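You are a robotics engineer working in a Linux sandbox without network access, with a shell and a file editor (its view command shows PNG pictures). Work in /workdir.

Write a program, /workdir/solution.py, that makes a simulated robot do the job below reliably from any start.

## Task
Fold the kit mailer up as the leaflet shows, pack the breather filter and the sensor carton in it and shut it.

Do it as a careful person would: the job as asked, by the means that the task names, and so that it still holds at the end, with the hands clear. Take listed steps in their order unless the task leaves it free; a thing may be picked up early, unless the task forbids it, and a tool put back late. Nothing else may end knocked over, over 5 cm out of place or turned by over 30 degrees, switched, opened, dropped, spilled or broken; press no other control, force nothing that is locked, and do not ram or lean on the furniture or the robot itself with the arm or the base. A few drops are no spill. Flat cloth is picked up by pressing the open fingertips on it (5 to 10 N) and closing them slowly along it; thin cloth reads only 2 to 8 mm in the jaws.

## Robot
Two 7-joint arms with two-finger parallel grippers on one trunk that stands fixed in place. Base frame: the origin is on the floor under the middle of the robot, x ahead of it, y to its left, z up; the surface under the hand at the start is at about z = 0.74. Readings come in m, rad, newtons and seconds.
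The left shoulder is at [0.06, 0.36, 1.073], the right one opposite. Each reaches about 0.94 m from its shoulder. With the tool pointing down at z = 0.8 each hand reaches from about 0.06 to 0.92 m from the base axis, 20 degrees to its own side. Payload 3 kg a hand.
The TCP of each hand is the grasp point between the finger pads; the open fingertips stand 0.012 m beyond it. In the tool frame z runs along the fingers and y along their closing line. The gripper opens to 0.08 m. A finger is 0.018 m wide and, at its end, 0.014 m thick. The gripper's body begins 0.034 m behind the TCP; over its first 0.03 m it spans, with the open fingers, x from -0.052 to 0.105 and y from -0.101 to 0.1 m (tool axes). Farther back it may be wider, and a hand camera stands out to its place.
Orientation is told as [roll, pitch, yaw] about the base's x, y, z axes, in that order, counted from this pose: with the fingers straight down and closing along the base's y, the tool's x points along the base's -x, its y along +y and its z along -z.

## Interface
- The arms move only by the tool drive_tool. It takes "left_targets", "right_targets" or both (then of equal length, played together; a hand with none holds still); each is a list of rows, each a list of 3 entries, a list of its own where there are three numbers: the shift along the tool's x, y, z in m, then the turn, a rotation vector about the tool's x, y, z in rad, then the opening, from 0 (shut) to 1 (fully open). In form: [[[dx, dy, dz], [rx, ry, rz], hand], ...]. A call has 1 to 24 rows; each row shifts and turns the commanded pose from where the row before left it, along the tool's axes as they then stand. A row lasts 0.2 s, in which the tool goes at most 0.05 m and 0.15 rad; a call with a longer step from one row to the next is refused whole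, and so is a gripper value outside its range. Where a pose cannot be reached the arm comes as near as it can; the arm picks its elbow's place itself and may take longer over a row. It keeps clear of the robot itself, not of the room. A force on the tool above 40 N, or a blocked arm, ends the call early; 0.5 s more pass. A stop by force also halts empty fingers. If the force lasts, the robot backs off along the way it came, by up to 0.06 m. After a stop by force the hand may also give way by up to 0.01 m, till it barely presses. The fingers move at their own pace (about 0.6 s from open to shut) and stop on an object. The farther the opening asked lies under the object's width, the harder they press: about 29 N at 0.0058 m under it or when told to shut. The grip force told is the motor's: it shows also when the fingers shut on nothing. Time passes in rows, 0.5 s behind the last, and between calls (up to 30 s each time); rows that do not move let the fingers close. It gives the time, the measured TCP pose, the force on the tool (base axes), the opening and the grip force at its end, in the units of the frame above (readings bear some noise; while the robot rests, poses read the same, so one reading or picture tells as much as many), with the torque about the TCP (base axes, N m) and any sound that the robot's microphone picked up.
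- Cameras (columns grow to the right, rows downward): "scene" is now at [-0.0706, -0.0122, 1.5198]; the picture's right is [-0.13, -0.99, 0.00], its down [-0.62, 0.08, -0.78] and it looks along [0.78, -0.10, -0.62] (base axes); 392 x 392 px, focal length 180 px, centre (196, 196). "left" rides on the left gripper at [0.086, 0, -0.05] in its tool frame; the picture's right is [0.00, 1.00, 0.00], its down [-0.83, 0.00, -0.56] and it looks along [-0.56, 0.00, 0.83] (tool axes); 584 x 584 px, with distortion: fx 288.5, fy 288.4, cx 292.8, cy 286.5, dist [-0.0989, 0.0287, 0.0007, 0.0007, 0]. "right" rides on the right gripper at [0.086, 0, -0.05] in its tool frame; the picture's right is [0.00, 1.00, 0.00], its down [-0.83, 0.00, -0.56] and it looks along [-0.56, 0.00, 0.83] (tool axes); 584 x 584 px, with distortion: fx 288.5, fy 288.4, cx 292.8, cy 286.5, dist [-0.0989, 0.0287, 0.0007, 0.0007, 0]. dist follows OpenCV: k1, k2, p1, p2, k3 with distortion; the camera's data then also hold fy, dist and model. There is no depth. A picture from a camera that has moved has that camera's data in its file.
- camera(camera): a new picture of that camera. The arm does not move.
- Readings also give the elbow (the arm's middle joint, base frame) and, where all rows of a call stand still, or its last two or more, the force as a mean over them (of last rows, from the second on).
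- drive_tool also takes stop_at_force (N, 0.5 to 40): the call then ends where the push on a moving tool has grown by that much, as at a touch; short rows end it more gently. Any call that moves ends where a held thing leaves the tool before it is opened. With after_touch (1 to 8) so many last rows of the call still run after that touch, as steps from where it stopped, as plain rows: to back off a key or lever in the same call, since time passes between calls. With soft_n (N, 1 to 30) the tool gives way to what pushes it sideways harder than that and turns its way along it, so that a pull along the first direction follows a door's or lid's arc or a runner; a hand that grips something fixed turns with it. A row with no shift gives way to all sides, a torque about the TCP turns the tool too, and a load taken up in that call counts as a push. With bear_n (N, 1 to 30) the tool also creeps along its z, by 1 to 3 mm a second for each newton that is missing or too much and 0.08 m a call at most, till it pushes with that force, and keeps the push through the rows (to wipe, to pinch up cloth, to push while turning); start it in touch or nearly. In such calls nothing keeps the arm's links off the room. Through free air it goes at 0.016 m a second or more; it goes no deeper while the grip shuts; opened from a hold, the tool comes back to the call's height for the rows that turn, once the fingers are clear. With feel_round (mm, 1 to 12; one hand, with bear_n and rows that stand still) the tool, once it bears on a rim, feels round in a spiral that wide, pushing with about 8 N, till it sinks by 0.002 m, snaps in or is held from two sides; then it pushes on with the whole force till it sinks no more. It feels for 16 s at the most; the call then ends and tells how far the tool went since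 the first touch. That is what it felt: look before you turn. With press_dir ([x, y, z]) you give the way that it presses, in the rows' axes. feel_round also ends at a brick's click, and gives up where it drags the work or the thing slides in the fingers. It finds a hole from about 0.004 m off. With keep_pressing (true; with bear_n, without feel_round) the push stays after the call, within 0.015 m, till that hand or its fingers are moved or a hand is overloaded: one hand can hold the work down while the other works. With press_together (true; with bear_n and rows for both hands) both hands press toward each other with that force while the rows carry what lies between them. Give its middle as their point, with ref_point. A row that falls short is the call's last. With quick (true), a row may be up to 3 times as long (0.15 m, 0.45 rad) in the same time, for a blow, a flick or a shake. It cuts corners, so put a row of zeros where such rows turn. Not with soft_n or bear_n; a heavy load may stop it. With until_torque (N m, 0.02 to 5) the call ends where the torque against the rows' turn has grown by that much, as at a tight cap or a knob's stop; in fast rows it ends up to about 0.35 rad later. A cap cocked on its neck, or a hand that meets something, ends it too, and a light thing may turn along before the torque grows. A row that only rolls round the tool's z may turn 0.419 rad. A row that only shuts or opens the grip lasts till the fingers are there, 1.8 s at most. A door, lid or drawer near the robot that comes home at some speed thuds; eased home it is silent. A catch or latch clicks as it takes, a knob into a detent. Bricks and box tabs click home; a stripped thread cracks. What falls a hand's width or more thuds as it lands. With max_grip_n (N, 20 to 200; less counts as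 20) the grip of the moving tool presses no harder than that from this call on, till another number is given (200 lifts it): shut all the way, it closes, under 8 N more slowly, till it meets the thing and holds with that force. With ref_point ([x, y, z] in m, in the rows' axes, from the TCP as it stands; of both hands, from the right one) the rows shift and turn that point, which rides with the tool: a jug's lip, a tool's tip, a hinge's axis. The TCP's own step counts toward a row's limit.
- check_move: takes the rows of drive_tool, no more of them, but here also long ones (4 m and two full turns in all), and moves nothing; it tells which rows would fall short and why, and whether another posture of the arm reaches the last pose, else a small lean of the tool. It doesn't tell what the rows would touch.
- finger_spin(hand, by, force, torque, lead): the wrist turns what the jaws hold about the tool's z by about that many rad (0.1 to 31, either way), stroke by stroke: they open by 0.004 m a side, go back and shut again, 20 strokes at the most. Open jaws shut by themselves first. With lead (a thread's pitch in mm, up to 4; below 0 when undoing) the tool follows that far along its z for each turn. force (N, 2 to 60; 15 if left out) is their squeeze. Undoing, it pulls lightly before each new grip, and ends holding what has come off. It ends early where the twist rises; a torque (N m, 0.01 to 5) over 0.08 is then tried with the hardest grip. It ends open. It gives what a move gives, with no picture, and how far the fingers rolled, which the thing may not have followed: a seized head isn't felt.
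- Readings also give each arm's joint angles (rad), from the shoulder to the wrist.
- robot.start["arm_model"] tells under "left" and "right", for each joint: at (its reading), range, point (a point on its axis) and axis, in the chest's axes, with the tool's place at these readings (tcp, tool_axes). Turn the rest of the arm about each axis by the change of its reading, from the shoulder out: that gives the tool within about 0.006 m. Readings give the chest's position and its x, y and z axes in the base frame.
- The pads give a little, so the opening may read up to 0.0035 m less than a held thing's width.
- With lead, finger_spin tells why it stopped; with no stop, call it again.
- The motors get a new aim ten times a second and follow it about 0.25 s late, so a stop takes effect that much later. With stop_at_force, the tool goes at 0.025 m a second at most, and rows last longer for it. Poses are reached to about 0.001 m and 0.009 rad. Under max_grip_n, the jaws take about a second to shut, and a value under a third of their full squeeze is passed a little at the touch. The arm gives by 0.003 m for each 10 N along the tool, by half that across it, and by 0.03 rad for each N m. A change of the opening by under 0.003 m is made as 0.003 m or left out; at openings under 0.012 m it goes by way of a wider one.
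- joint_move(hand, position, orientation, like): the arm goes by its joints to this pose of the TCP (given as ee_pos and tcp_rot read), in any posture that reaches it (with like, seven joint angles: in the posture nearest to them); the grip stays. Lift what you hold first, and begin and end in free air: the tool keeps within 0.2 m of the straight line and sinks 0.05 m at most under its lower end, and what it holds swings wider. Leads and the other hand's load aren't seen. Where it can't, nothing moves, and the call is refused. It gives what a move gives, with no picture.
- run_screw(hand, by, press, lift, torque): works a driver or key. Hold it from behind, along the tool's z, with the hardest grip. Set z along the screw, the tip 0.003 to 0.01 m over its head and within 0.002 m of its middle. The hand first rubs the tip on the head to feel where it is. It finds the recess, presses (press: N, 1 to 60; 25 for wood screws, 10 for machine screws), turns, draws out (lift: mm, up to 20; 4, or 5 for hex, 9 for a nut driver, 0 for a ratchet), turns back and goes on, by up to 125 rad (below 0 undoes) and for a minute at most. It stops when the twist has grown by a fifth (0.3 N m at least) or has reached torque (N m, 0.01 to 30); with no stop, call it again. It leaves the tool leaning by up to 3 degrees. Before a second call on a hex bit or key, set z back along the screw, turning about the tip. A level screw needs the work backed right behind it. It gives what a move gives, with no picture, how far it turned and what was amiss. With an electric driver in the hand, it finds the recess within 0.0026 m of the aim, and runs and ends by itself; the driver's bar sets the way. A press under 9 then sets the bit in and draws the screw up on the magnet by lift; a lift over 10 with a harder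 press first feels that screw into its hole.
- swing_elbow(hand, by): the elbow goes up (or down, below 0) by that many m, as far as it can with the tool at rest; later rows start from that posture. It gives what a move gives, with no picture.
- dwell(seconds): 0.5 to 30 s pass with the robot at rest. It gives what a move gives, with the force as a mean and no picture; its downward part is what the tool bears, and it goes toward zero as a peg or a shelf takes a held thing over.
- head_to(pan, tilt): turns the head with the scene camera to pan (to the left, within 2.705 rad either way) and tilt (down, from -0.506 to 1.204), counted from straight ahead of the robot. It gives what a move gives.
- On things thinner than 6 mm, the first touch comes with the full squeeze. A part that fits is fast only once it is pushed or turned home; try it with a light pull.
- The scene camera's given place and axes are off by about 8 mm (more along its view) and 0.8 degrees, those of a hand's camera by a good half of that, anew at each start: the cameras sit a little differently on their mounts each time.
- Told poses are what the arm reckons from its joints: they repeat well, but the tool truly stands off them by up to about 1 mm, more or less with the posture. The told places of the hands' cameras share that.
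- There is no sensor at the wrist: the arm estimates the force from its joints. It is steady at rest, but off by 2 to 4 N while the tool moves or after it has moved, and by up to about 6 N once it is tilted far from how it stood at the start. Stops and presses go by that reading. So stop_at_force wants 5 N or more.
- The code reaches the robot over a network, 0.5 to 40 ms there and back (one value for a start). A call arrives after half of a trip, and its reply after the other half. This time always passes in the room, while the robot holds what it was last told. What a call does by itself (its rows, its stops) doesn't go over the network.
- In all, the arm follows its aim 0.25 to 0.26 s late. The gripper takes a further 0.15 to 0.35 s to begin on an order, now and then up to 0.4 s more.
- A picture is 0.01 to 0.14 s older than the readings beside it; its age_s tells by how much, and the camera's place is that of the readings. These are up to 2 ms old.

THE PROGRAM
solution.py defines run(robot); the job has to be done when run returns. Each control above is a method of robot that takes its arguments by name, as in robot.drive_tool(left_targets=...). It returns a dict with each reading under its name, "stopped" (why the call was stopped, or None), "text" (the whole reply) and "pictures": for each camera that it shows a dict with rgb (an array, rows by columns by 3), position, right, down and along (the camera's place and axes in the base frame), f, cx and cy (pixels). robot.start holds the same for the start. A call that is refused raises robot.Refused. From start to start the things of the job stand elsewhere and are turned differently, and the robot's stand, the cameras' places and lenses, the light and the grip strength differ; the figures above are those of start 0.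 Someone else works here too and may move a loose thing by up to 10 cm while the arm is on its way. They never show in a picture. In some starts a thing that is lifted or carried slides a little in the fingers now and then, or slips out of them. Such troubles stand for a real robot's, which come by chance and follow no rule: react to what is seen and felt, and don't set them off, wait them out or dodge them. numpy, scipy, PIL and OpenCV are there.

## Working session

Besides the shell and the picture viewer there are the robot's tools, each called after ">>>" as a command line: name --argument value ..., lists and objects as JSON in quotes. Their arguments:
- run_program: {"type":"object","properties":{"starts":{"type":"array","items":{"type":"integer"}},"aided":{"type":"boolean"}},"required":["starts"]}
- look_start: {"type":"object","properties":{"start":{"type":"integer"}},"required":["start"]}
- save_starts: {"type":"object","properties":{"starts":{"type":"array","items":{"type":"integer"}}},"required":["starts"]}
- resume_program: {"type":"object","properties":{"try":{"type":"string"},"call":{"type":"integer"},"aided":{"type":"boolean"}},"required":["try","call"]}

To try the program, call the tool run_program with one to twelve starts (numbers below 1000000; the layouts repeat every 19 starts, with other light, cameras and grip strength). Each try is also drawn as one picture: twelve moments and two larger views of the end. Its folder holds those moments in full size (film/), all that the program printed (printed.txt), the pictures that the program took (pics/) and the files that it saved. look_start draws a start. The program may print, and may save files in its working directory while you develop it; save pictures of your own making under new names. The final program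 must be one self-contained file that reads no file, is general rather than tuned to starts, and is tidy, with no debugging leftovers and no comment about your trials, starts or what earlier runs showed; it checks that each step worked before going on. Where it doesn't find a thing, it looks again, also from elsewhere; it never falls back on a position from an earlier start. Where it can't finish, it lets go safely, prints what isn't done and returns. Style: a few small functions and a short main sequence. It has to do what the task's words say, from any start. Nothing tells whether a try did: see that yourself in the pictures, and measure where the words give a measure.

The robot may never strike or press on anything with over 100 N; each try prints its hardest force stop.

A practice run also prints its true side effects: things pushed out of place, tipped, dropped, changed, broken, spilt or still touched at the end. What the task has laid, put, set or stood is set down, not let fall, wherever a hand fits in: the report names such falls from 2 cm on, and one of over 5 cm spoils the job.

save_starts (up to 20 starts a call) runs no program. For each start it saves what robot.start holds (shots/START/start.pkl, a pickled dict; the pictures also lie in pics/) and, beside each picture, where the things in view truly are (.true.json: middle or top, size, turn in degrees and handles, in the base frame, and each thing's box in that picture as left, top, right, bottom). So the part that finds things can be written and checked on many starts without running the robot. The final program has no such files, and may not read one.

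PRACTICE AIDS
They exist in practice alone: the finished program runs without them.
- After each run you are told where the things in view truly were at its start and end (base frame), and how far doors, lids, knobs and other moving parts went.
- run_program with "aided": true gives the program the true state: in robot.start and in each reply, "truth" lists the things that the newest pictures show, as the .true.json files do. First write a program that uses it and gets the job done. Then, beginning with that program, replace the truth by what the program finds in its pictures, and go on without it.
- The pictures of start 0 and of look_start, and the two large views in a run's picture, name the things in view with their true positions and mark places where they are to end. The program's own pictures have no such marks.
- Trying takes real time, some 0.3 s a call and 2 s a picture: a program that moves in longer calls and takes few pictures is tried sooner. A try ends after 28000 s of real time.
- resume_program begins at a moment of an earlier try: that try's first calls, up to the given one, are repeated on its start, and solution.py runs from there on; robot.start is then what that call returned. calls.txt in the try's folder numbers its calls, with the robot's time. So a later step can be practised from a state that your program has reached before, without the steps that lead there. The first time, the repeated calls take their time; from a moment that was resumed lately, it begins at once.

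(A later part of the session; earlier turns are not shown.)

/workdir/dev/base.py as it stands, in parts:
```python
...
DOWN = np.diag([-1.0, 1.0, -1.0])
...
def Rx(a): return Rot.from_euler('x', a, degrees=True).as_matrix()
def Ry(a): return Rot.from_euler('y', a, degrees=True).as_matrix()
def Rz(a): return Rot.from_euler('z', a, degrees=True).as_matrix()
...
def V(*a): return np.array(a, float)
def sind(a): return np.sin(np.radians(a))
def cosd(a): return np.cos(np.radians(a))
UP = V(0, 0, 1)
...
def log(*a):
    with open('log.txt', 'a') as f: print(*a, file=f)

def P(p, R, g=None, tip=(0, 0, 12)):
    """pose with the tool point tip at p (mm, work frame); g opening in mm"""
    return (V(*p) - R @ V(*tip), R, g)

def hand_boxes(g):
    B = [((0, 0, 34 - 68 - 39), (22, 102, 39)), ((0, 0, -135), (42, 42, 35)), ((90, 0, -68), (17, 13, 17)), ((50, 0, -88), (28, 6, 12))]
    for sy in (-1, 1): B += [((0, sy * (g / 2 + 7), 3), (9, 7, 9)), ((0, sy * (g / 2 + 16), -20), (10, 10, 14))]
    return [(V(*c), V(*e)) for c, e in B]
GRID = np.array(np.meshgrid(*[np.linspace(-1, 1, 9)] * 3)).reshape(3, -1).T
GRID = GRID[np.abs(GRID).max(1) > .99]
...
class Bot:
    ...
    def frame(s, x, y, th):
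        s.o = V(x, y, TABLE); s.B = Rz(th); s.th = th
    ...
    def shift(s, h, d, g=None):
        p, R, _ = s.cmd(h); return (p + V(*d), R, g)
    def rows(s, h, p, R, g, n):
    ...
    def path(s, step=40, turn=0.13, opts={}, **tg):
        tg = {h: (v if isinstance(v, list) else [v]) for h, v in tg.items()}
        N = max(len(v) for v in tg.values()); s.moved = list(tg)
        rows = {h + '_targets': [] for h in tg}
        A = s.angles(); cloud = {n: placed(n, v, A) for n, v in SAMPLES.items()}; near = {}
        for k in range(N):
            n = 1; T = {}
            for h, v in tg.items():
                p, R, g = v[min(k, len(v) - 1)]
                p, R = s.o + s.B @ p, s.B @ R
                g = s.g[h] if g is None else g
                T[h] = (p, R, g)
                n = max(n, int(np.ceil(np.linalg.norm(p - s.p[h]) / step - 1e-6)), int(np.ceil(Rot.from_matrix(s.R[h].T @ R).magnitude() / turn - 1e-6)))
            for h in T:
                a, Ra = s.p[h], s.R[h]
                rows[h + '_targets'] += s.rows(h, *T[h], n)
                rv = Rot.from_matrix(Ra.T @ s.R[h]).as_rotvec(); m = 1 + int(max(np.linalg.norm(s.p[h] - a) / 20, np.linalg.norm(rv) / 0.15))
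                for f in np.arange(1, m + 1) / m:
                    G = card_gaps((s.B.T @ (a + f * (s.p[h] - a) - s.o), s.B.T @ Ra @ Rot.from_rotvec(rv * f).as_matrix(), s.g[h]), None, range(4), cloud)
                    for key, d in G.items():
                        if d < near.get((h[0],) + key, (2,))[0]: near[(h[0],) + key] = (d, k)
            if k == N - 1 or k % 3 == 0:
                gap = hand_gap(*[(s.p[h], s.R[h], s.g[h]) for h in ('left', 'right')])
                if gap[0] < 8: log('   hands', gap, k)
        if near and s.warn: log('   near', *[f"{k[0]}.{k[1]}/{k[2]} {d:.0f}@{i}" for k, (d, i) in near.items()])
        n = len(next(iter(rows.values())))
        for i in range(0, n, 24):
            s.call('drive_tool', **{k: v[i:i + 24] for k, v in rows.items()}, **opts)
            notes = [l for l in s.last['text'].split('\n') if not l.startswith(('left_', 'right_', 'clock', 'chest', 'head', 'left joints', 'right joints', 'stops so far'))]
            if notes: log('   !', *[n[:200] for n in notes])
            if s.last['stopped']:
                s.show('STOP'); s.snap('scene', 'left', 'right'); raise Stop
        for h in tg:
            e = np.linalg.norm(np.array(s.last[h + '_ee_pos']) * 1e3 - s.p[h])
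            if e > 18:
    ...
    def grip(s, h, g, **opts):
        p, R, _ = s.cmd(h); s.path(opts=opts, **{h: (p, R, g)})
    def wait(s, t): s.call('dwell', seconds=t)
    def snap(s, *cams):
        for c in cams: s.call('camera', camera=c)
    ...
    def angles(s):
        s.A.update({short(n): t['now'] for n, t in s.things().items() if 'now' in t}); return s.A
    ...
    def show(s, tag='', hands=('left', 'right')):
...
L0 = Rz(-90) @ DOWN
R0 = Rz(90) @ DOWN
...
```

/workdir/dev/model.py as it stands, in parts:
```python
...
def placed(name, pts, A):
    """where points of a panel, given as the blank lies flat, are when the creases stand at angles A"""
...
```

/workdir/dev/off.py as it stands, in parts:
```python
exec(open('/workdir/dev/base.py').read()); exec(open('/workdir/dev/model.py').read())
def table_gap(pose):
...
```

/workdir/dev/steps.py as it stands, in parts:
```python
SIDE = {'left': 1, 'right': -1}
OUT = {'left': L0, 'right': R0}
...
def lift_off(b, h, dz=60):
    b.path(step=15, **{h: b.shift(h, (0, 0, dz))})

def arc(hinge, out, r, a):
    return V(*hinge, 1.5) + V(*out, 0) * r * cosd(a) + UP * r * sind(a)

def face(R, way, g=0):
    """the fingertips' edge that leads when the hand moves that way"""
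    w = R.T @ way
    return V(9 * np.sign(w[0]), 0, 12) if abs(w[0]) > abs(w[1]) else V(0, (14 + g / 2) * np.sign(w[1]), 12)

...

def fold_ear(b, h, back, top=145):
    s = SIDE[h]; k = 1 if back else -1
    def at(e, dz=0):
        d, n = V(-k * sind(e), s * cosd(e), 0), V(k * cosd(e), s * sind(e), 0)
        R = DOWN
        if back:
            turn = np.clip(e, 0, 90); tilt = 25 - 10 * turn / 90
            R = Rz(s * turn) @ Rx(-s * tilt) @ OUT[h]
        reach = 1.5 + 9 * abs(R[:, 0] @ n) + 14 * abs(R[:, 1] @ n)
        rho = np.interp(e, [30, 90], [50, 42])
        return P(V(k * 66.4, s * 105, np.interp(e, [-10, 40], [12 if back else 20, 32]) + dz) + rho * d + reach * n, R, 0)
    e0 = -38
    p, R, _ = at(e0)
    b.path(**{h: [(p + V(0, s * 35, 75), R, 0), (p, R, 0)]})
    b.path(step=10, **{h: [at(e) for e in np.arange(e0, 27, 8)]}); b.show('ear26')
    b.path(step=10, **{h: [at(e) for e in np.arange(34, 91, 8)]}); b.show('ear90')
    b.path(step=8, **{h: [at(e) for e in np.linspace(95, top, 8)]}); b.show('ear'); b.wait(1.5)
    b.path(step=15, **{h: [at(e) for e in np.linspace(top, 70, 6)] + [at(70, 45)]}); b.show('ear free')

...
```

```bash
cd /workdir; python3 - <<'EOF'
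s=open('dev/steps.py').read()
i=s.index('def fold_ear')
s=s[:i]+'''def fold_ear(b, h, back, top=162):
    s = SIDE[h]; k = 1 if back else -1
    def at(e, dz=0):
        d, n = V(-k * sind(e), s * cosd(e), 0), V(k * cosd(e), s * sind(e), 0)
        R = Rx(-s * 15) @ DOWN
        if back:
            turn, tx, ty = (np.interp(e, [25, 45, 65, 90, 130], v) for v in ([0, 45, 90, 90, 90], [30, 30, 20, 20, 10], [0, 10, 20, 20, 15]))
            R = Rx(-s * tx) @ Ry(-ty) @ Rz(s * turn) @ OUT[h]
        reach = 1.5 + 9 * abs(R[:, 0] @ n) + 14 * abs(R[:, 1] @ n)
        rho = np.interp(e, [30, 90], [48, 42])
        return P(V(k * 66.4, s * 105, np.interp(e, [-10, 40, 90, 130], [22, 30, 32, 38]) + dz) + rho * d + reach * n, R, 0)
    e0 = -38
    p, R, _ = at(e0)
    b.path(**{h: [(p + V(0, s * 50, 75), R, 0), (p, R, 0)]})
    b.path(step=10, **{h: [at(e) for e in np.arange(e0, 27, 8)]}); b.show('ear26')
    b.path(step=10, **{h: [at(e) for e in np.arange(34, 91, 8)]}); b.show('ear90')
    b.path(step=8, **{h: [at(e) for e in np.linspace(95, top, 10)]}); b.show('ear'); b.wait(1.5)
    b.path(step=15, **{h: [at(e) for e in np.linspace(top, 70, 6)] + [at(70, 50)]}); b.show('ear free')

def pinch_front(b, h, y, press=6):
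    R = Rx(-SIDE[h] * 20) @ OUT[h]
    b.path(**{h: [P((-66.4, 2.5 * y, 130), R, 40), P((-66.4, y, 100), R, 40), P((-66.4, y, 43), R, 40)]})
    b.grip(h, 20); b.grip(h, 0); b.show('pinched', [h]); log(b.last[h + '_gripper_width'])
    b.path(step=1.5, **{h: b.shift(h, (0, 0, -press))}); b.show('down', [h])

def roll_side(b, h, x=-35, r=132.8):
    s = SIDE[h]; n = h[0]; out = (0, s); o3 = V(0, s, 0); hinge = (x, s * 108.2)
    rn = lambda a: r - np.interp(a, [0, 22, 47, 75, 100], [0, 1.2, 3, 5, 6.5])
    lead = lambda p, R, g=0: P(p, R, g, face(R, -o3, g))
    at = lambda a, d, z, R=DOWN: lead(arc(hinge, out, rn(a), a) + o3 * d + UP * (z - 1.5), R)
    b.path(**{h: [at(0, 7, 100), at(0, 7, 15), at(0, 7, 4)]})
    b.path(step=0.7, **{h: at(0, 7, -1.5)})
    b.path(step=2, **{h: at(0, -6, -1.5)}); b.show('in')
    b.path(step=1.5, **{h: at(0, -6, 4.5)}); b.show('z')
    for A in ((5, 10, 15, 20, 25), (30, 35, 40, 45, 50)):
        b.path(step=8, **{h: [at(a, -6, -1.5) for a in A]}); b.show('up')
    b.wait(1)
    RL = Rx(-s * 18) @ DOWN
    b.path(**{h: [at(50, 30, 0), at(25, 30, 0, RL), at(8, 20, -12, RL)]}); b.show('free')
    for A in (range(8, 41, 4), range(45, 81, 5)):
        b.path(step=10, **{h: [at(a, -7, -np.interp(a, [8, 60, 80], [12, 14, 15]), RL) for a in A]}); b.show('up')
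    def on(a, t, i, u, lean, g, pad=False):
        p = placed(n + 'iw', (x, s * (178.2 + u), 0), {n + 'ow': a, n + 'wt': t, n + 'iw': i})
        R = Rx(-s * lean) @ DOWN
        return P(p, R, g, (0, -s * (g / 2 + (0 if pad else 14)), 12))
    b.path(step=8, **{h: [on(78, 17, 15, 45, 10, 0), on(86, 19, 17, 44, 0, 0)]}); b.show('vertical')
    b.path(step=5, **{h: on(86, 19, 17, 44, 0, 56)}); b.show('open')
    b.path(step=8, **{h: [on(91, t, t, 44, 0, 56) for t in (24, 30, 35, 40, 44.5)]}); b.show('level')
    pad = lambda y, z, g: P((x, s * y, z), DOWN, g, (0, -s * g / 2, 12))
    b.path(step=6, **{h: [pad(68, 55, 56), pad(66, 28, 56)]}); b.show('down'); b.snap(h)
    for g in (36, 24, 14):
        b.path(step=3, **{h: pad(111 - g, 26, g)}); b.show(f'g{g}'); log(b.last[h + '_gripper_width'], b.last[h + '_gripper_force'])
    b.path(step=3, **{h: P((x, s * 104.7, 26), DOWN, 0)}); b.wait(1); b.show('g0'); log(b.last[h + '_gripper_width'], b.last[h + '_gripper_force'])
    b.grip(h, 40); lift_off(b, h, 70); b.show('free'); b.snap(h, 'scene')
'''
open('dev/steps.py','w').write(s)
EOF
cat > dev/e13.py <<'EOF'
def main(b):
    b.frame(445.3, 54.3, 0.3)
    b.path(right=P((-66, -200, 130), Rx(20) @ R0, 40))
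    pinch_front(b, 'right', -75); b.snap('scene')
    fold_ear(b, 'left', False)
    b.path(left=P((-30, 270, 130), Rx(-30) @ L0, 0))
    fold_ear(b, 'left', True)
    b.path(left=P((-20, 240, 130), DOWN, 0)); b.snap('scene'); b.show('free')
    roll_side(b, 'left')
EOF
./mk e13
```

```text
(no output)
```

>>> resume_program --try "037_start0" --call 81 --aided true

```text
start 0: the program ran to its end; ended at 195 s after 32 calls; force stops 1, the hardest at 120 N; side effects: sk box front is still touched; picture: runs/038_start0/film.png
truly, at the start (base frame, m): kit mailer middle [0.53, 0.05, 0.741], turned -93.0 degrees; breather filter middle [0.686, 0.25, 0.76], turned 163.0 degrees; kit mailer inside top [0.534, 0.05, 0.743], turned -93.0 degrees; sensor carton middle [0.662, -0.178, 0.754], turned 0.0 degrees; kit mailer right back ear middle [0.62, -0.089, 0.741], turned to 0.0 degrees (shut 90.0, open 0.0); kit mailer right inner wall middle [0.519, -0.159, 0.741], turned to 0.0 degrees (shut 90.0, open 0.0); kit mailer right wall top middle [0.521, -0.124, 0.741], turned to 0.0 degrees (shut 90.0, open 0.0); kit mailer right lid wing middle [0.72, -0.08, 0.741], turned to 0.0 degrees (shut 90.0, open 0.0); kit mailer right outer wall middle [0.523, -0.09, 0.741], turned to 0.0 degrees (shut 90.0, open 0.0); kit mailer left front ear middle [0.44, 0.19, 0.741], turned to -0.0 degrees (shut 90.0, open 0.0); kit mailer left outer wall middle [0.537, 0.19, 0.741], turned to 0.0 degrees (shut 90.0, open 0.0); kit mailer left wall top middle [0.538, 0.225, 0.741], turned to 0.0 degrees (shut 90.0, open 0.0); kit mailer left inner wall middle [0.54, 0.259, 0.741], turned to 0.0 degrees (shut 90.0, open 0.0); kit mailer back wall middle [0.628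, 0.045, 0.741], turned to -0.0 degrees (shut 90.0, open 0.0); kit mailer right front ear middle [0.426, -0.08, 0.741], turned to -0.0 degrees (shut 90.0, open 0.0); kit mailer lid middle [0.724, 0.041, 0.741], turned to -0.0 degrees (shut 90.0, open 0.0)
truly, at the end (base frame, m): kit mailer middle [0.446, 0.053, 0.742], turned -90.0 degrees; breather filter middle [0.686, 0.25, 0.76], turned 163.0 degrees; kit mailer inside top [0.45, 0.053, 0.743], turned -90.0 degrees; kit mailer right front ear middle [0.372, -0.081, 0.772], turned to -17.2 degrees (shut 90.0, open 0.0); kit mailer left inner wall middle [0.444, 0.26, 0.761], turned to -0.3 degrees (shut 90.0, open 0.0); kit mailer front wall middle [0.38, 0.053, 0.773], turned to 90.1 degrees (shut 90.0, open 0.0); kit mailer right outer wall middle [0.447, -0.087, 0.742], turned to 0.2 degrees (shut 90.0, open 0.0); kit mailer left wall top middle [0.445, 0.227, 0.751], turned to 8.2 degrees (shut 90.0, open 0.0); kit mailer right wall top middle [0.447, -0.122, 0.742], turned to -0.2 degrees (shut 90.0, open 0.0); kit mailer left outer wall middle [0.445, 0.193, 0.746], turned to 7.9 degrees (shut 90.0, open 0.0); kit mailer right inner wall middle [0.448, -0.156, 0.742], turned to 0.2 degrees (shut 90.0, open 0.0); kit mailer back wall middle [0.523, 0.054, 0.771], turned to 70.1 degrees (shut 90.0, open 0.0); kit mailer left front ear middle [0.409, 0.158, 0.772], turned to 89.0 degrees (shut 90.0, open 0.0); kit mailer right lid wing middle [0.543, -0.067, 0.867], turned to 1.1 degrees (shut 90.0, open 0.0); kit mailer left back ear middle [0.494, 0.163, 0.78], turned to 81.7 degrees (shut 90.0, open 0.0); kit mailer lid middle [0.542, 0.054, 0.865], turned to 12.9 degrees (shut 90.0, open 0.0)
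truly, parts that move: kit mailer right back ear turns from 90 (shut) to 0 (open) degrees: 0 at the start, -17.7 to 1.3 on the way, -4.3 at the end; kit mailer right inner wall turns from 90 (shut) to 0 (open) degrees: 0 at the start, 0 to 0.8 on the way, 0.2 at the end; kit mailer right wall top turns from 90 (shut) to 0 (open) degrees: 0 at the start, -0.3 to 0.4 on the way, -0.2 at the end; kit mailer right lid wing turns from 90 (shut) to 0 (open) degrees: 0 at the start, 0 to 1.4 on the way, 1.1 at the end; kit mailer right outer wall turns from 90 (shut) to 0 (open) degrees: 0 at the start, -1.2 to 0.4 on the way, 0.2 at the end; kit mailer left front ear turns from 90 (shut) to 0 (open) degrees: -0 at the start, -17.2 to 161.8 on the way, 89 at the end; kit mailer left outer wall turns from 90 (shut) to 0 (open) degrees: 0 at the start, 0 to 30 on the way, 7.9 at the end; kit mailer left wall top turns from 90 (shut) to 0 (open) degrees: 0 at the start, 0 to 25.5 on the way, 8.2 at the end
```

```bash
cd /workdir; ./lg
```

```text
runs/038_start0
4/140s pinched bw=80 fw=90 lfe=-17 lid=14 rbe=-4 rfe=-17 | [ 1. -0.  2.] -0 t0 | r [-66.4 -75.5  43.5] F[-0.  0. -0.]
0.0029
5/141s down  | [-0. -0.  2.] 1 t0 | r [-65.9 -75.4  43.3] F[-4. -2. 19.]
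8/146s ear26 lbe=-4 lfe=22 | [ 1. -0.  2.] -0 t0 | l [-59.2 156.1  27.2] F[-1. -0. -0.]
9/148s ear90 lfe=86 | [ 2. -1.  2.] -0 t0 | l [-24.1 121.7  31.8] F[-0. -0. -1.]
10/151s ear lfe=162 | [ 1. -0.  2.] -0 t0 | l [-40.   71.   37.5] F[1. 0. 0.]
12/156s ear free bw=79 fw=90 lbe=-4 lfe=89 rbe=-4 rfe=-17 | [-0. -0.  2.] -0 t0 | l [-31.2 137.9  81. ] F[ 1.  0. -0.]
15/165s ear26 lbe=21 | [-0.  1.  2.] 1 t0 | l [ 61.7 158.3  27.8] F[ 2.  2. -0.]
16/169s ear90 bw=77 lbe=87 | [ 1. -0.  2.] -0 t0 | l [ 24.6 122.6  31.8] F[ 1.  2. -0.]
17/171s ear bw=70 lbe=148 | [ 1. -0.  2.] -0 t0 | l [41.1 71.2 37.7] F[-1.  1.  1.]
19/177s ear free fw=90 lbe=82 lfe=89 lid=13 rbe=-4 rfe=-17 | [ 1. -0.  2.] -0 t0 | l [ 31.9 138.2  80.2] F[-1.  1. -0.]
21/178s free bw=70 fw=90 lbe=82 rbe=-4 rfe=-17 | [ 1. -0.  2.] 1 t0 | l [-20.7 241.9 129.3] F[ 0. -1. -0.]
24/185s in  | [ 1. -0.  2.] 1 t0 | l [-35.2 254.6   0.3] F[-1. 10.  9.]
25/186s z  | [ 1. -0.  1.] 1 t0 | l [-35.4 253.4   3.8] F[ 1.  7. -1.]
26/189s up liw=13 low=10 lwt=14 | [ 1. -1.  2.] 1 t0 | l [-35.1 238.4  53.5] F[1. 2. 1.]
27/191s up low=30 lwt=26 | [ 1. -1.  2.] -0 t0 | l [-34.7 201.6  97.4] F[1. 2. 0.]
   near l.body/liw 0@2
   ! stopped in row 6 (left hand): the force on the tool passed its limit at 120 N (the readings are from after the stop); the commanded pose is now the measured one
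29/195s STOP low=8 lwt=8 | [ 1. -1.  2.] -0 t0 | l [-35.1 273.7   6.3] F[1. 0. 0.]
```

```bash
cd /workdir; python3 - <<'EOF'
s=open('dev/base.py').read()
s=s.replace("GRID = np.array(","""CORNERS = np.array(np.meshgrid(*[(-1, 1)] * 3)).reshape(3, -1).T
def lowest(pose):
    p, R, g = pose
    return min(((CORNERS * e + c) @ R[2]).min() for c, e in hand_boxes(g or 0)) + p[2]
def above(pose, z=1.5):
    return (pose[0] + V(0, 0, max(0, z - lowest(pose))), pose[1], pose[2])
GRID = np.array(""")
s=s.replace("""                p, R = s.o + s.B @ p, s.B @ R
""","""                if step > 6 and lowest((p, R, s.g[h] if g is None else g)) < 0: log('   LOW', h, k); raise Stop
                p, R = s.o + s.B @ p, s.B @ R
""")
open('dev/base.py','w').write(s)
s=open('dev/steps.py').read()
s=s.replace("""def roll_side(b, h, x=-35, r=132.8):""","""def roll_side(b, h, x=-35, r=132.8, start=0):""")
a=s.index("    b.path(**{h: [at(0, 7, 100)"); c=s.index("    RL = Rx(-s * 18)")
s=s[:a]+"    if start == 0:\n"+''.join('    '+l+'\n' for l in s[a:c].splitlines())+s[c:]
s=s.replace("at(8, 20, -12, RL)]}); b.show('free')","above(at(8, 20, -12, RL), 4)]}); b.show('free')")
s=s.replace("{h: [at(a, -7, -np.interp(a, [8, 60, 80], [12, 14, 15]), RL) for a in A]}","{h: [above(at(a, -7, -np.interp(a, [8, 60, 80], [12, 14, 15]), RL), 3) for a in A]}")
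open('dev/steps.py','w').write(s)
EOF
cat > dev/e14.py <<'EOF'
def main(b):
    b.frame(446, 53.5, 0.5)
    b.p['right'][2] -= 6
    roll_side(b, 'left', start=1)
EOF
./mk e14; tail -12 runs/038_start0/calls.txt
```

```text
102 178.5 s camera
103 181.0 s drive_tool
104 183.1 s drive_tool
105 185.0 s drive_tool
106 186.3 s drive_tool
107 188.7 s drive_tool
108 191.2 s drive_tool
109 192.7 s dwell
110 194.8 s drive_tool
111 194.8 s camera
112 194.8 s camera
113 194.8 s camera
```

>>> resume_program --try "038_start0" --call 109 --aided true

```text
start 0: the program ran to its end; ended at 209 s after 10 calls; force stops 1, the hardest at 50 N; side effects: sk box front is still touched; sk box left inner is still touched; picture: runs/039_start0/film.png
truly, at the start (base frame, m): kit mailer middle [0.53, 0.05, 0.741], turned -93.0 degrees; breather filter middle [0.686, 0.25, 0.76], turned 163.0 degrees; kit mailer inside top [0.534, 0.05, 0.743], turned -93.0 degrees; sensor carton middle [0.662, -0.178, 0.754], turned 0.0 degrees; kit mailer right back ear middle [0.62, -0.089, 0.741], turned to 0.0 degrees (shut 90.0, open 0.0); kit mailer right inner wall middle [0.519, -0.159, 0.741], turned to 0.0 degrees (shut 90.0, open 0.0); kit mailer right wall top middle [0.521, -0.124, 0.741], turned to 0.0 degrees (shut 90.0, open 0.0); kit mailer right lid wing middle [0.72, -0.08, 0.741], turned to 0.0 degrees (shut 90.0, open 0.0); kit mailer right outer wall middle [0.523, -0.09, 0.741], turned to 0.0 degrees (shut 90.0, open 0.0); kit mailer left front ear middle [0.44, 0.19, 0.741], turned to -0.0 degrees (shut 90.0, open 0.0); kit mailer left outer wall middle [0.537, 0.19, 0.741], turned to 0.0 degrees (shut 90.0, open 0.0); kit mailer left wall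 top middle [0.538, 0.225, 0.741], turned to 0.0 degrees (shut 90.0, open 0.0); kit mailer left inner wall middle [0.54, 0.259, 0.741], turned to 0.0 degrees (shut 90.0, open 0.0); kit mailer back wall middle [0.628, 0.045, 0.741], turned to -0.0 degrees (shut 90.0, open 0.0); kit mailer right front ear middle [0.426, -0.08, 0.741], turned to -0.0 degrees (shut 90.0, open 0.0); kit mailer lid middle [0.724, 0.041, 0.741], turned to -0.0 degrees (shut 90.0, open 0.0)
truly, at the end (base frame, m): kit mailer middle [0.447, 0.052, 0.741], turned -90.0 degrees; breather filter middle [0.686, 0.25, 0.76], turned 163.0 degrees; kit mailer inside top [0.451, 0.052, 0.743], turned -90.0 degrees; sensor carton middle [0.662, -0.178, 0.754], turned 0.0 degrees; kit mailer left wall top middle [0.447, 0.159, 0.808], turned to 17.0 degrees (shut 90.0, open 0.0); kit mailer left inner wall middle [0.447, 0.127, 0.805], turned to 83.3 degrees (shut 90.0, open 0.0); kit mailer left front ear middle [0.41, 0.154, 0.772], turned to 96.0 degrees (shut 90.0, open 0.0); kit mailer left outer wall middle [0.447, 0.16, 0.773], turned to 90.5 degrees (shut 90.0, open 0.0); kit mailer right front ear middle [0.372, -0.081, 0.772], turned to -17.2 degrees (shut 90.0, open 0.0); kit mailer front wall middle [0.381, 0.052, 0.773], turned to 89.8 degrees (shut 90.0, open 0.0); kit mailer left back ear middle [0.496, 0.156, 0.78], turned to 92.4 degrees (shut 90.0, open 0.0); kit mailer right outer wall middle [0.448, -0.088, 0.742], turned to 0.2 degrees (shut 90.0, open 0.0); kit mailer right wall top middle [0.448, -0.122, 0.742], turned to -0.2 degrees (shut 90.0, open 0.0); kit mailer left lid wing middle [0.542, 0.173, 0.867], turned to 0.2 degrees (shut 90.0, open 0.0); kit mailer back wall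 middle [0.524, 0.052, 0.771], turned to 70.7 degrees (shut 90.0, open 0.0); kit mailer right inner wall middle [0.448, -0.157, 0.742], turned to 0.2 degrees (shut 90.0, open 0.0)
truly, parts that move: kit mailer right back ear turns from 90 (shut) to 0 (open) degrees: 0 at the start, -4.3 to 0 on the way, -4.3 at the end; kit mailer right inner wall turns from 90 (shut) to 0 (open) degrees: 0 at the start, 0 to 0.2 on the way, 0.2 at the end; kit mailer right wall top turns from 90 (shut) to 0 (open) degrees: 0 at the start, -0.2 to 0 on the way, -0.2 at the end; kit mailer right lid wing turns from 90 (shut) to 0 (open) degrees: 0 at the start, 0 to 1.1 on the way, 1.1 at the end; kit mailer right outer wall turns from 90 (shut) to 0 (open) degrees: 0 at the start, 0 to 0.2 on the way, 0.2 at the end; kit mailer left front ear turns from 90 (shut) to 0 (open) degrees: -0 at the start, -17.2 to 161.8 on the way, 96 at the end; kit mailer left outer wall turns from 90 (shut) to 0 (open) degrees: 0 at the start, 0 to 90.6 on the way, 90.5 at the end; kit mailer left wall top turns from 90 (shut) to 0 (open) degrees: 0 at the start, 0 to 27.5 on the way, 17 at the end
```

```bash
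cd /workdir; ./lg
```

```text
runs/039_start0
   near l.body/liw 2@2
1/194s free bw=70 fw=90 lfe=89 low=8 lwt=8 rbe=-4 rfe=-17 | [0. 0. 2.] -0 t0 | l [-35.1 272.2   7.4] F[-0. -1.  0.]
2/197s up lbe=82 liw=9 low=26 lwt=20 | [-0. -0.  2.] -0 t0 | l [-35.6 213.8  66. ] F[ 1.  1. -1.]
3/201s up liw=8 low=72 | [-0. -0.  2.] -0 t0 | l [-35.  135.5 105.6] F[-0.  1. -0.]
4/203s vertical lbe=93 low=90 | [0. 0. 2.] -0 t0 | l [-34.8 101.7 108.5] F[ 1.  1. -0.]
5/204s open lwt=21 | [0. 0. 2.] -0 t0 | l [-35.2 129.8 108.9] F[ 1. -0.  1.]
   near l.body/liw -8@4
6/207s level lbe=94 lfe=97 liw=63 lwt=28 | [ 1. -1.  1.] -0 t0 | l [-34.9  99.7  71.9] F[-1.  2.  4.]
   near l.body/lwt 2@1 l.body/liw 2@1
   ! stopped in row 6 (left hand): the force on the tool passed its limit at 50 N (the readings are from after the stop); the commanded pose is now the measured one
7/209s STOP lbe=92 liw=83 lwt=17 | [ 2. -2.  1.] -0 t0 | l [-31.4  93.   64.2] F[2. 1. 5.]
```

```bash
cd /workdir; python3 - <<'EOF'
s=open('dev/steps.py').read()
s=s.replace("np.interp(e, [-10, 40, 90, 130], [22, 30, 32, 38])","np.interp(e, [-10, 40, 90, 160], [22, 32, 44, 28])")
s=s.replace("""    b.path(step=8, **{h: [at(e) for e in np.linspace(95, top, 10)]}); b.show('ear'); b.wait(1.5)
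    b.path(step=15, **{h: [at(e) for e in np.linspace(top, 70, 6)] + [at(70, 50)]}); b.show('ear free')""",
"""    for E in np.linspace(95, top, 12).reshape(4, 3):
        b.path(step=8, **{h: [at(e) for e in E]}); b.show('ear')
    b.wait(1.5); b.show('wait')
    for E in np.linspace(top, 70, 8).reshape(4, 2):
        b.path(step=15, **{h: [at(e) for e in E]}); b.show('back')
    b.path(**{h: at(70, 50)}); b.show('ear free')""")
open('dev/steps.py','w').write(s)
EOF
cat > dev/e14.py <<'EOF'
def main(b):
    b.frame(446, 53.5, 0.5)
    b.p['right'][2] -= 6
    fold_ear(b, 'left', True)
    b.path(left=P((-20, 240, 130), DOWN, 0)); b.snap('scene'); b.show('free')
EOF
./mk e14; sed -n 92,97p runs/038_start0/calls.txt
```

```text
92 153.0 s dwell
93 156.3 s drive_tool
94 159.4 s drive_tool
95 161.6 s drive_tool
96 164.7 s drive_tool
97 168.8 s drive_tool
```

>>> resume_program --try "038_start0" --call 94 --aided true

```text
start 0: the program ran to its end; ended at 182 s after 15 calls; force stops 0; side effects: sk box front is still touched; picture: runs/040_start0/film.png
truly, at the start (base frame, m): kit mailer middle [0.53, 0.05, 0.741], turned -93.0 degrees; breather filter middle [0.686, 0.25, 0.76], turned 163.0 degrees; kit mailer inside top [0.534, 0.05, 0.743], turned -93.0 degrees; sensor carton middle [0.662, -0.178, 0.754], turned 0.0 degrees; kit mailer right back ear middle [0.62, -0.089, 0.741], turned to 0.0 degrees (shut 90.0, open 0.0); kit mailer right inner wall middle [0.519, -0.159, 0.741], turned to 0.0 degrees (shut 90.0, open 0.0); kit mailer right wall top middle [0.521, -0.124, 0.741], turned to 0.0 degrees (shut 90.0, open 0.0); kit mailer right lid wing middle [0.72, -0.08, 0.741], turned to 0.0 degrees (shut 90.0, open 0.0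); kit mailer right outer wall middle [0.523, -0.09, 0.741], turned to 0.0 degrees (shut 90.0, open 0.0); kit mailer left front ear middle [0.44, 0.19, 0.741], turned to -0.0 degrees (shut 90.0, open 0.0); kit mailer left outer wall middle [0.537, 0.19, 0.741], turned to 0.0 degrees (shut 90.0, open 0.0); kit mailer left wall top middle [0.538, 0.225, 0.741], turned to 0.0 degrees (shut 90.0, open 0.0); kit mailer left inner wall middle [0.54, 0.259, 0.741], turned to 0.0 degrees (shut 90.0, open 0.0); kit mailer back wall middle [0.628, 0.045, 0.741], turned to -0.0 degrees (shut 90.0, open 0.0); kit mailer right front ear middle [0.426, -0.08, 0.741], turned to -0.0 degrees (shut 90.0, open 0.0); kit mailer lid middle [0.724, 0.041, 0.741], turned to -0.0 degrees (shut 90.0, open 0.0)
truly, at the end (base frame, m): kit mailer middle [0.447, 0.054, 0.742], turned -90.0 degrees; breather filter middle [0.686, 0.25, 0.76], turned 163.0 degrees; kit mailer inside top [0.451, 0.054, 0.743], turned -90.0 degrees; kit mailer right front ear middle [0.372, -0.08, 0.772], turned to -17.2 degrees (shut 90.0, open 0.0); kit mailer front wall middle [0.38, 0.053, 0.773], turned to 90.0 degrees (shut 90.0, open 0.0); kit mailer right outer wall middle [0.448, -0.086, 0.742], turned to 0.3 degrees (shut 90.0, open 0.0); kit mailer right wall top middle [0.448, -0.121, 0.742], turned to -0.2 degrees (shut 90.0, open 0.0); kit mailer left inner wall middle [0.445, 0.263, 0.742], turned to 0.1 degrees (shut 90.0, open 0.0); kit mailer right inner wall middle [0.448, -0.155, 0.742], turned to 0.2 degrees (shut 90.0, open 0.0); kit mailer left wall top middle [0.445, 0.229, 0.742], turned to 0.0 degrees (shut 90.0, open 0.0); kit mailer back wall middle [0.524, 0.054, 0.771], turned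 to 70.1 degrees (shut 90.0, open 0.0); kit mailer left lid wing middle [0.542, 0.175, 0.867], turned to 1.4 degrees (shut 90.0, open 0.0); kit mailer left outer wall middle [0.446, 0.194, 0.742], turned to 0.1 degrees (shut 90.0, open 0.0); kit mailer left front ear middle [0.409, 0.159, 0.772], turned to 89.0 degrees (shut 90.0, open 0.0); kit mailer left back ear middle [0.495, 0.163, 0.78], turned to 82.3 degrees (shut 90.0, open 0.0); kit mailer right lid wing middle [0.544, -0.066, 0.867], turned to 1.1 degrees (shut 90.0, open 0.0)
truly, parts that move: kit mailer right back ear turns from 90 (shut) to 0 (open) degrees: 0 at the start, -4.3 to 0 on the way, -4.3 at the end; kit mailer right inner wall turns from 90 (shut) to 0 (open) degrees: 0 at the start, 0 to 0.2 on the way, 0.2 at the end; kit mailer right wall top turns from 90 (shut) to 0 (open) degrees: 0 at the start, -0.2 to 0 on the way, -0.2 at the end; kit mailer right lid wing turns from 90 (shut) to 0 (open) degrees: 0 at the start, 0 to 1.1 on the way, 1.1 at the end; kit mailer right outer wall turns from 90 (shut) to 0 (open) degrees: 0 at the start, 0 to 0.3 on the way, 0.3 at the end; kit mailer left front ear turns from 90 (shut) to 0 (open) degrees: -0 at the start, -17.2 to 161.8 on the way, 89 at the end; kit mailer left outer wall turns from 90 (shut) to 0 (open) degrees: 0 at the start, 0 to 0.2 on the way, 0.1 at the end; kit mailer left wall top turns from 90 (shut) to 0 (open) degrees: 0 at the start, 0 to 0.1 on the way, 0 at the end
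```

```bash
cd /workdir; ./lg
```

```text
runs/040_start0
2/164s ear26 fw=92 lbe=18 lfe=89 rbe=-4 rfe=-17 | [-1.  2.  3.] 0 t1 | l [ 61.9 155.8  28.1] F[ 1.  0. -0.]
3/168s ear90 bw=78 fw=90 lbe=90 | [-1.  2.  2.] 0 t0 | l [ 24.7 120.4  42.7] F[2. 1. 0.]
   ! the left forearm leant on something, up to 11 N
4/169s ear lbe=98 lid=17 | [ 3. -2.  1.] -2 t0 | l [ 23.  108.4  40.1] F[1. 1. 0.]
   ! the left forearm leant on something, up to 15 N
5/170s ear bw=75 lbe=113 lid=12 | [ 3. -2.  2.] -2 t0 | l [22.6 95.  34.3] F[ 1.  2. -0.]
6/171s ear lbe=132 | [ 2. -2.  2.] -0 t0 | l [28.4 80.8 30.1] F[-1.  1.  1.]
   near l.cam/fw -3@2
7/173s ear bw=72 lbe=148 | [ 3. -2.  2.] -2 t0 | l [39.9 69.4 26.9] F[-3.  0.  0.]
8/175s wait  | [ 3. -2.  2.] -2 t0 | l [40.4 69.2 26.9] F[-2.  0.  1.]
   near l.cam/fw -3@0
9/176s back bw=70 lbe=137 | [ 2. -2.  2.] -2 t0 | l [31.6 76.1 29.5] F[1. 0. 1.]
10/177s back lbe=114 | [ 2. -1.  2.] -0 t0 | l [21.5 95.9 34. ] F[-1.  0.  0.]
11/178s back lbe=94 | [ 1. -1.  2.] -0 t0 | l [ 22.7 114.6  40.1] F[ 0.  1. -2.]
12/179s back lbe=82 | [ 1. -1.  2.] -0 t0 | l [ 30.2 136.   37.5] F[-1.  1.  0.]
13/180s ear free fw=90 lbe=82 lfe=89 rbe=-4 rfe=-17 | [1. 0. 2.] -0 t0 | l [ 31.  136.4  87.6] F[ 0.  0. -1.]
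15/182s free bw=70 fw=90 lfe=89 rbe=-4 rfe=-17 | [1. 0. 2.] -0 t0 | l [-20.3 239.4 128.7] F[ 1. -1. -1.]
```

```bash
cd /workdir; cat > dev/e14.py <<'EOF'
def main(b):
    b.frame(447, 54, 0)
    b.p['right'][2] -= 6
    R = Ry(35) @ DOWN
    on = lambda a, y=60: P(arc((66.4, y), (1, 0), 52, a) + 1.5 * V(sind(a), 0, -cosd(a)), R, 0, (9, 0, 12))
    b.path(left=[P((0, 300, 160), DOWN, 0), P((130, 290, 120), R, 0)])
    b.path(left=[on(50, 280), on(50)]); b.show('behind')
    for top in (78, 84, 90, 96):
        b.path(step=4, left=on(top)); b.wait(1); b.show(f'push {top}'); log(b.angles()['bw'])
        b.path(step=4, left=on(55)); log(b.angles()['bw']); b.wait(4); log(b.angles()['bw'])
EOF
./mk e14; tail -2 runs/040_start0/calls.txt
```

```text
108 181.9 s drive_tool
109 181.9 s camera
```

>>> resume_program --try "040_start0" --call 109 --aided true

```text
start 0: the program ran to its end; ended at 219 s after 18 calls; force stops 0; side effects: sk box front is still touched; sk box left dust is still touched; sk box lid is still touched; picture: runs/041_start0/film.png
truly, at the start (base frame, m): kit mailer middle [0.53, 0.05, 0.741], turned -93.0 degrees; breather filter middle [0.686, 0.25, 0.76], turned 163.0 degrees; kit mailer inside top [0.534, 0.05, 0.743], turned -93.0 degrees; sensor carton middle [0.662, -0.178, 0.754], turned 0.0 degrees; kit mailer right back ear middle [0.62, -0.089, 0.741], turned to 0.0 degrees (shut 90.0, open 0.0); kit mailer right inner wall middle [0.519, -0.159, 0.741], turned to 0.0 degrees (shut 90.0, open 0.0); kit mailer right wall top middle [0.521, -0.124, 0.741], turned to 0.0 degrees (shut 90.0, open 0.0); kit mailer right lid wing middle [0.72, -0.08, 0.741], turned to 0.0 degrees (shut 90.0, open 0.0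); kit mailer right outer wall middle [0.523, -0.09, 0.741], turned to 0.0 degrees (shut 90.0, open 0.0); kit mailer left front ear middle [0.44, 0.19, 0.741], turned to -0.0 degrees (shut 90.0, open 0.0); kit mailer left outer wall middle [0.537, 0.19, 0.741], turned to 0.0 degrees (shut 90.0, open 0.0); kit mailer left wall top middle [0.538, 0.225, 0.741], turned to 0.0 degrees (shut 90.0, open 0.0); kit mailer left inner wall middle [0.54, 0.259, 0.741], turned to 0.0 degrees (shut 90.0, open 0.0); kit mailer back wall middle [0.628, 0.045, 0.741], turned to -0.0 degrees (shut 90.0, open 0.0); kit mailer right front ear middle [0.426, -0.08, 0.741], turned to -0.0 degrees (shut 90.0, open 0.0); kit mailer lid middle [0.724, 0.041, 0.741], turned to -0.0 degrees (shut 90.0, open 0.0)
truly, at the end (base frame, m): kit mailer middle [0.461, 0.016, 0.753], turned -113.0 degrees; kit mailer inside top [0.464, 0.014, 0.754], turned -113.0 degrees; kit mailer left back ear middle [0.534, 0.102, 0.791], turned to 79.0 degrees (shut 90.0, open 0.0); kit mailer left outer wall middle [0.515, 0.144, 0.758], turned to -13.5 degrees (shut 90.0, open 0.0); kit mailer right front ear middle [0.339, -0.08, 0.77], turned to -17.2 degrees (shut 90.0, open 0.0); kit mailer left front ear middle [0.467, 0.125, 0.79], turned to 88.9 degrees (shut 90.0, open 0.0); kit mailer left wall top middle [0.528, 0.176, 0.752], turned to 0.1 degrees (shut 90.0, open 0.0); kit mailer front wall middle [0.399, 0.039, 0.782], turned to 92.1 degrees (shut 90.0, open 0.0); kit mailer left lid wing middle [0.534, 0.098, 0.89], turned to 39.1 degrees (shut 90.0, open 0.0); kit mailer left inner wall middle [0.542, 0.207, 0.747], turned to 0.1 degrees (shut 90.0, open 0.0); kit mailer right outer wall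 middle [0.407, -0.113, 0.743], turned to 4.4 degrees (shut 90.0, open 0.0); kit mailer right wall top middle [0.393, -0.145, 0.743], turned to 0.8 degrees (shut 90.0, open 0.0); kit mailer back wall middle [0.518, -0.011, 0.786], turned to 93.7 degrees (shut 90.0, open 0.0); kit mailer right inner wall middle [0.38, -0.176, 0.743], turned to 0.2 degrees (shut 90.0, open 0.0); kit mailer lid middle [0.503, -0.014, 0.881], turned to 3.8 degrees (shut 90.0, open 0.0); kit mailer tuck flap middle [0.486, -0.015, 0.972], turned to 1.4 degrees (shut 90.0, open 0.0)
truly, parts that move: kit mailer right back ear turns from 90 (shut) to 0 (open) degrees: 0 at the start, -5.4 to 0 on the way, -5.3 at the end; kit mailer right inner wall turns from 90 (shut) to 0 (open) degrees: 0 at the start, 0 to 0.2 on the way, 0.2 at the end; kit mailer right wall top turns from 90 (shut) to 0 (open) degrees: 0 at the start, -0.2 to 0.8 on the way, 0.8 at the end; kit mailer right lid wing turns from 90 (shut) to 0 (open) degrees: 0 at the start, 0 to 1.1 on the way, 1.1 at the end; kit mailer right outer wall turns from 90 (shut) to 0 (open) degrees: 0 at the start, 0 to 4.4 on the way, 4.4 at the end; kit mailer left front ear turns from 90 (shut) to 0 (open) degrees: -0 at the start, -0 to 89 on the way, 88.9 at the end; kit mailer left outer wall turns from 90 (shut) to 0 (open) degrees: 0 at the start, -13.5 to 0.2 on the way, -13.5 at the end; kit mailer left wall top turns from 90 (shut) to 0 (open) degrees: 0 at the start, 0 to 0.1 on the way, 0.1 at the end
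```

```bash
cd /workdir; ./lg
```

```text
runs/041_start0
   near l.cam/llw -4@1 l.bracket/llw -5@1 l.cam/lid -3@1 l.bracket/lid -5@1
2/187s behind bw=91 fw=92 lbe=82 lfe=89 llw=49 rbe=-4 rfe=-17 | [ 26. -43.   3.] -27 t1 | l [113.   63.5  38.7] F[ 9. 12.  2.]
   near l.cam/lid -5@0
4/190s push 78 bw=92 llw=41 low=-5 row=4 | [ 20. -39.  10.] -25 t4 | l [96.9 67.8 51.8] F[24. 16.  1.]
92.5
91.5
92.1
   near l.cam/lid -7@0
8/200s push 84 low=-8 | [ 18. -38.  11.] -24 t5 | l [93.3 68.1 53.2] F[26. 18.  1.]
92.8
   near l.cam/lid 1@0
91.0
91.3
   near l.cam/lid -12@0
12/210s push 90 lbe=80 llw=39 low=-12 | [ 16. -37.  12.] -23 t5 | l [88.2 69.2 54.3] F[28. 20.  2.]
93.3
   near l.cam/lid -0@0
90.4
90.3
   near l.cam/lid -12@0 l.cam/tf 1@0
15/219s OFF left 19 low=-14 | [ 14. -38.  13.] -23 t5 | l [84.9 69.2 55.1] F[31. 22.  5.]
```

```bash
cd /workdir; python3 - <<'EOF'
s=open('dev/base.py').read()
s=s.replace("""        n = len(next(iter(rows.values())))
""","""        if s.warn and any(d < -2.5 and k[1] != 'body' for k, (d, i) in near.items()): raise Stop
        n = len(next(iter(rows.values())))
""")
open('dev/base.py','w').write(s)
EOF
cat > dev/e14.py <<'EOF'
def main(b):
    b.frame(447, 54, 0)
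    b.p['right'][2] -= 6
    R = Ry(25) @ Rz(180) @ DOWN
    on = lambda a, y=60: P(arc((66.4, y), (1, 0), 52, a) + 1.5 * V(sind(a), 0, -cosd(a)), R, 0, (-9, 0, 12))
    b.path(left=[P((0, 300, 160), DOWN, 0), P((60, 300, 160), L0, 0), P((150, 290, 120), R, 0)])
    b.path(left=[on(40, 280), on(40)]); b.show('behind')
    for top in (78, 84, 90, 96):
        b.path(step=4, left=on(top)); b.wait(1); b.show(f'push {top}'); log(b.angles()['bw'])
        b.path(step=4, left=on(45)); log(b.angles()['bw']); b.wait(4); log(b.angles()['bw'])
EOF
./mk e14
```

```text
(no output)
```

>>> resume_program --try "040_start0" --call 109 --aided true

```text
start 0: the program ran to its end; ended at 193 s after 7 calls; force stops 0; side effects: sk box front is still touched; sk box lid is still touched; sk box left dust is still touched; picture: runs/042_start0/film.png
truly, at the start (base frame, m): kit mailer middle [0.53, 0.05, 0.741], turned -93.0 degrees; breather filter middle [0.686, 0.25, 0.76], turned 163.0 degrees; kit mailer inside top [0.534, 0.05, 0.743], turned -93.0 degrees; sensor carton middle [0.662, -0.178, 0.754], turned 0.0 degrees; kit mailer right back ear middle [0.62, -0.089, 0.741], turned to 0.0 degrees (shut 90.0, open 0.0); kit mailer right inner wall middle [0.519, -0.159, 0.741], turned to 0.0 degrees (shut 90.0, open 0.0); kit mailer right wall top middle [0.521, -0.124, 0.741], turned to 0.0 degrees (shut 90.0, open 0.0); kit mailer right lid wing middle [0.72, -0.08, 0.741], turned to 0.0 degrees (shut 90.0, open 0.0); kit mailer right outer wall middle [0.523, -0.09, 0.741], turned to 0.0 degrees (shut 90.0, open 0.0); kit mailer left front ear middle [0.44, 0.19, 0.741], turned to -0.0 degrees (shut 90.0, open 0.0); kit mailer left outer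 wall middle [0.537, 0.19, 0.741], turned to 0.0 degrees (shut 90.0, open 0.0); kit mailer left wall top middle [0.538, 0.225, 0.741], turned to 0.0 degrees (shut 90.0, open 0.0); kit mailer left inner wall middle [0.54, 0.259, 0.741], turned to 0.0 degrees (shut 90.0, open 0.0); kit mailer back wall middle [0.628, 0.045, 0.741], turned to -0.0 degrees (shut 90.0, open 0.0); kit mailer right front ear middle [0.426, -0.08, 0.741], turned to -0.0 degrees (shut 90.0, open 0.0); kit mailer lid middle [0.724, 0.041, 0.741], turned to -0.0 degrees (shut 90.0, open 0.0)
truly, at the end (base frame, m): kit mailer middle [0.469, -0.003, 0.758], turned -124.0 degrees; kit mailer inside top [0.472, -0.005, 0.76], turned -124.0 degrees; kit mailer left outer wall middle [0.547, 0.112, 0.771], turned to -4.9 degrees (shut 90.0, open 0.0); kit mailer left wall top middle [0.567, 0.141, 0.772], turned to 0.0 degrees (shut 90.0, open 0.0); kit mailer left back ear middle [0.556, 0.065, 0.802], turned to 81.9 degrees (shut 90.0, open 0.0); kit mailer right front ear middle [0.33, -0.072, 0.769], turned to -17.2 degrees (shut 90.0, open 0.0); kit mailer left inner wall middle [0.587, 0.169, 0.773], turned to 0.1 degrees (shut 90.0, open 0.0); kit mailer left front ear middle [0.495, 0.102, 0.796], turned to 88.9 degrees (shut 90.0, open 0.0); kit mailer front wall middle [0.412, 0.033, 0.785], turned to 92.1 degrees (shut 90.0, open 0.0); kit mailer right outer wall middle [0.391, -0.118, 0.745], turned to 3.5 degrees (shut 90.0, open 0.0); kit mailer left lid wing middle [0.55, 0.062, 0.9], turned to 41.8 degrees (shut 90.0, open 0.0); kit mailer right wall top middle [0.371, -0.147, 0.743], turned to 0.1 degrees (shut 90.0, open 0.0); kit mailer right back ear middle [0.446, -0.153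, 0.779], turned to -4.4 degrees (shut 90.0, open 0.0); kit mailer back wall middle [0.519, -0.041, 0.794], turned to 92.4 degrees (shut 90.0, open 0.0); kit mailer right inner wall middle [0.352, -0.175, 0.742], turned to 0.2 degrees (shut 90.0, open 0.0); kit mailer lid middle [0.499, -0.041, 0.889], turned to 4.8 degrees (shut 90.0, open 0.0)
truly, parts that move: kit mailer right back ear turns from 90 (shut) to 0 (open) degrees: 0 at the start, -4.4 to 0 on the way, -4.4 at the end; kit mailer right inner wall turns from 90 (shut) to 0 (open) degrees: 0 at the start, 0 to 0.2 on the way, 0.2 at the end; kit mailer right wall top turns from 90 (shut) to 0 (open) degrees: 0 at the start, -0.2 to 0.1 on the way, 0.1 at the end; kit mailer right lid wing turns from 90 (shut) to 0 (open) degrees: 0 at the start, 0 to 1.1 on the way, 1.1 at the end; kit mailer right outer wall turns from 90 (shut) to 0 (open) degrees: 0 at the start, 0 to 3.5 on the way, 3.5 at the end; kit mailer left front ear turns from 90 (shut) to 0 (open) degrees: -0 at the start, -0 to 89 on the way, 88.9 at the end; kit mailer left outer wall turns from 90 (shut) to 0 (open) degrees: 0 at the start, -4.9 to 0.1 on the way, -4.9 at the end; kit mailer left wall top turns from 90 (shut) to 0 (open) degrees: 0 at the start, 0 to 0 on the way, 0 at the end
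```

```bash
cd /workdir; ./lg
```

```text
runs/042_start0
   ! the left forearm leant on something, up to 21 N
3/191s behind bw=92 fw=92 lbe=82 lfe=89 llw=40 low=-2 rfe=-17 row=3 | [ 29. -60.   7.] -36 t3 | l [124.1  65.9  33.9] F[18. 11.  2.]
4/193s OFF left 20 llw=42 low=-5 | [ 22. -57.  18.] -34 t8 | l [103.2  68.5  54.6] F[34. 17.  3.]
```

```bash
cd /workdir; ls runs/040_start0/film runs/042_start0/film; cat dev/mont.py; cat runs/040_start0/printed.txt | head
```

```text
runs/040_start0/film:
00_135s.png
01_144s.png
02_144s.png
03_153s.png
04_162s.png
05_162s.png
06_170s.png
07_170s.png
08_180s.png
09_182s.png
10_182s.png
11_182s.png

runs/042_start0/film:
00_182s.png
01_182s.png
02_182s.png
03_182s.png
04_182s.png
05_193s.png
06_193s.png
07_193s.png
08_193s.png
09_193s.png
10_193s.png
11_193s.png
import sys,glob
from PIL import Image, ImageDraw
# usage: mont.py out cols size files...
out,cols,size=sys.argv[1],int(sys.argv[2]),int(sys.argv[3])
fs=sys.argv[4:]
rows=(len(fs)+cols-1)//cols
W=Image.new('RGB',(size*cols,size*rows))
for i,f in enumerate(fs):
    m=Image.open(f).convert('RGB')
    if f.endswith('left.png') or f.endswith('right.png'): m=m.rotate(180)
    m=m.resize((size,size),Image.LANCZOS)
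    ImageDraw.Draw(m).text((3,3),f.split('/')[-1],fill=(255,255,0))
    W.paste(m,(i%cols*size,i//cols*size))
W.save(out)
```

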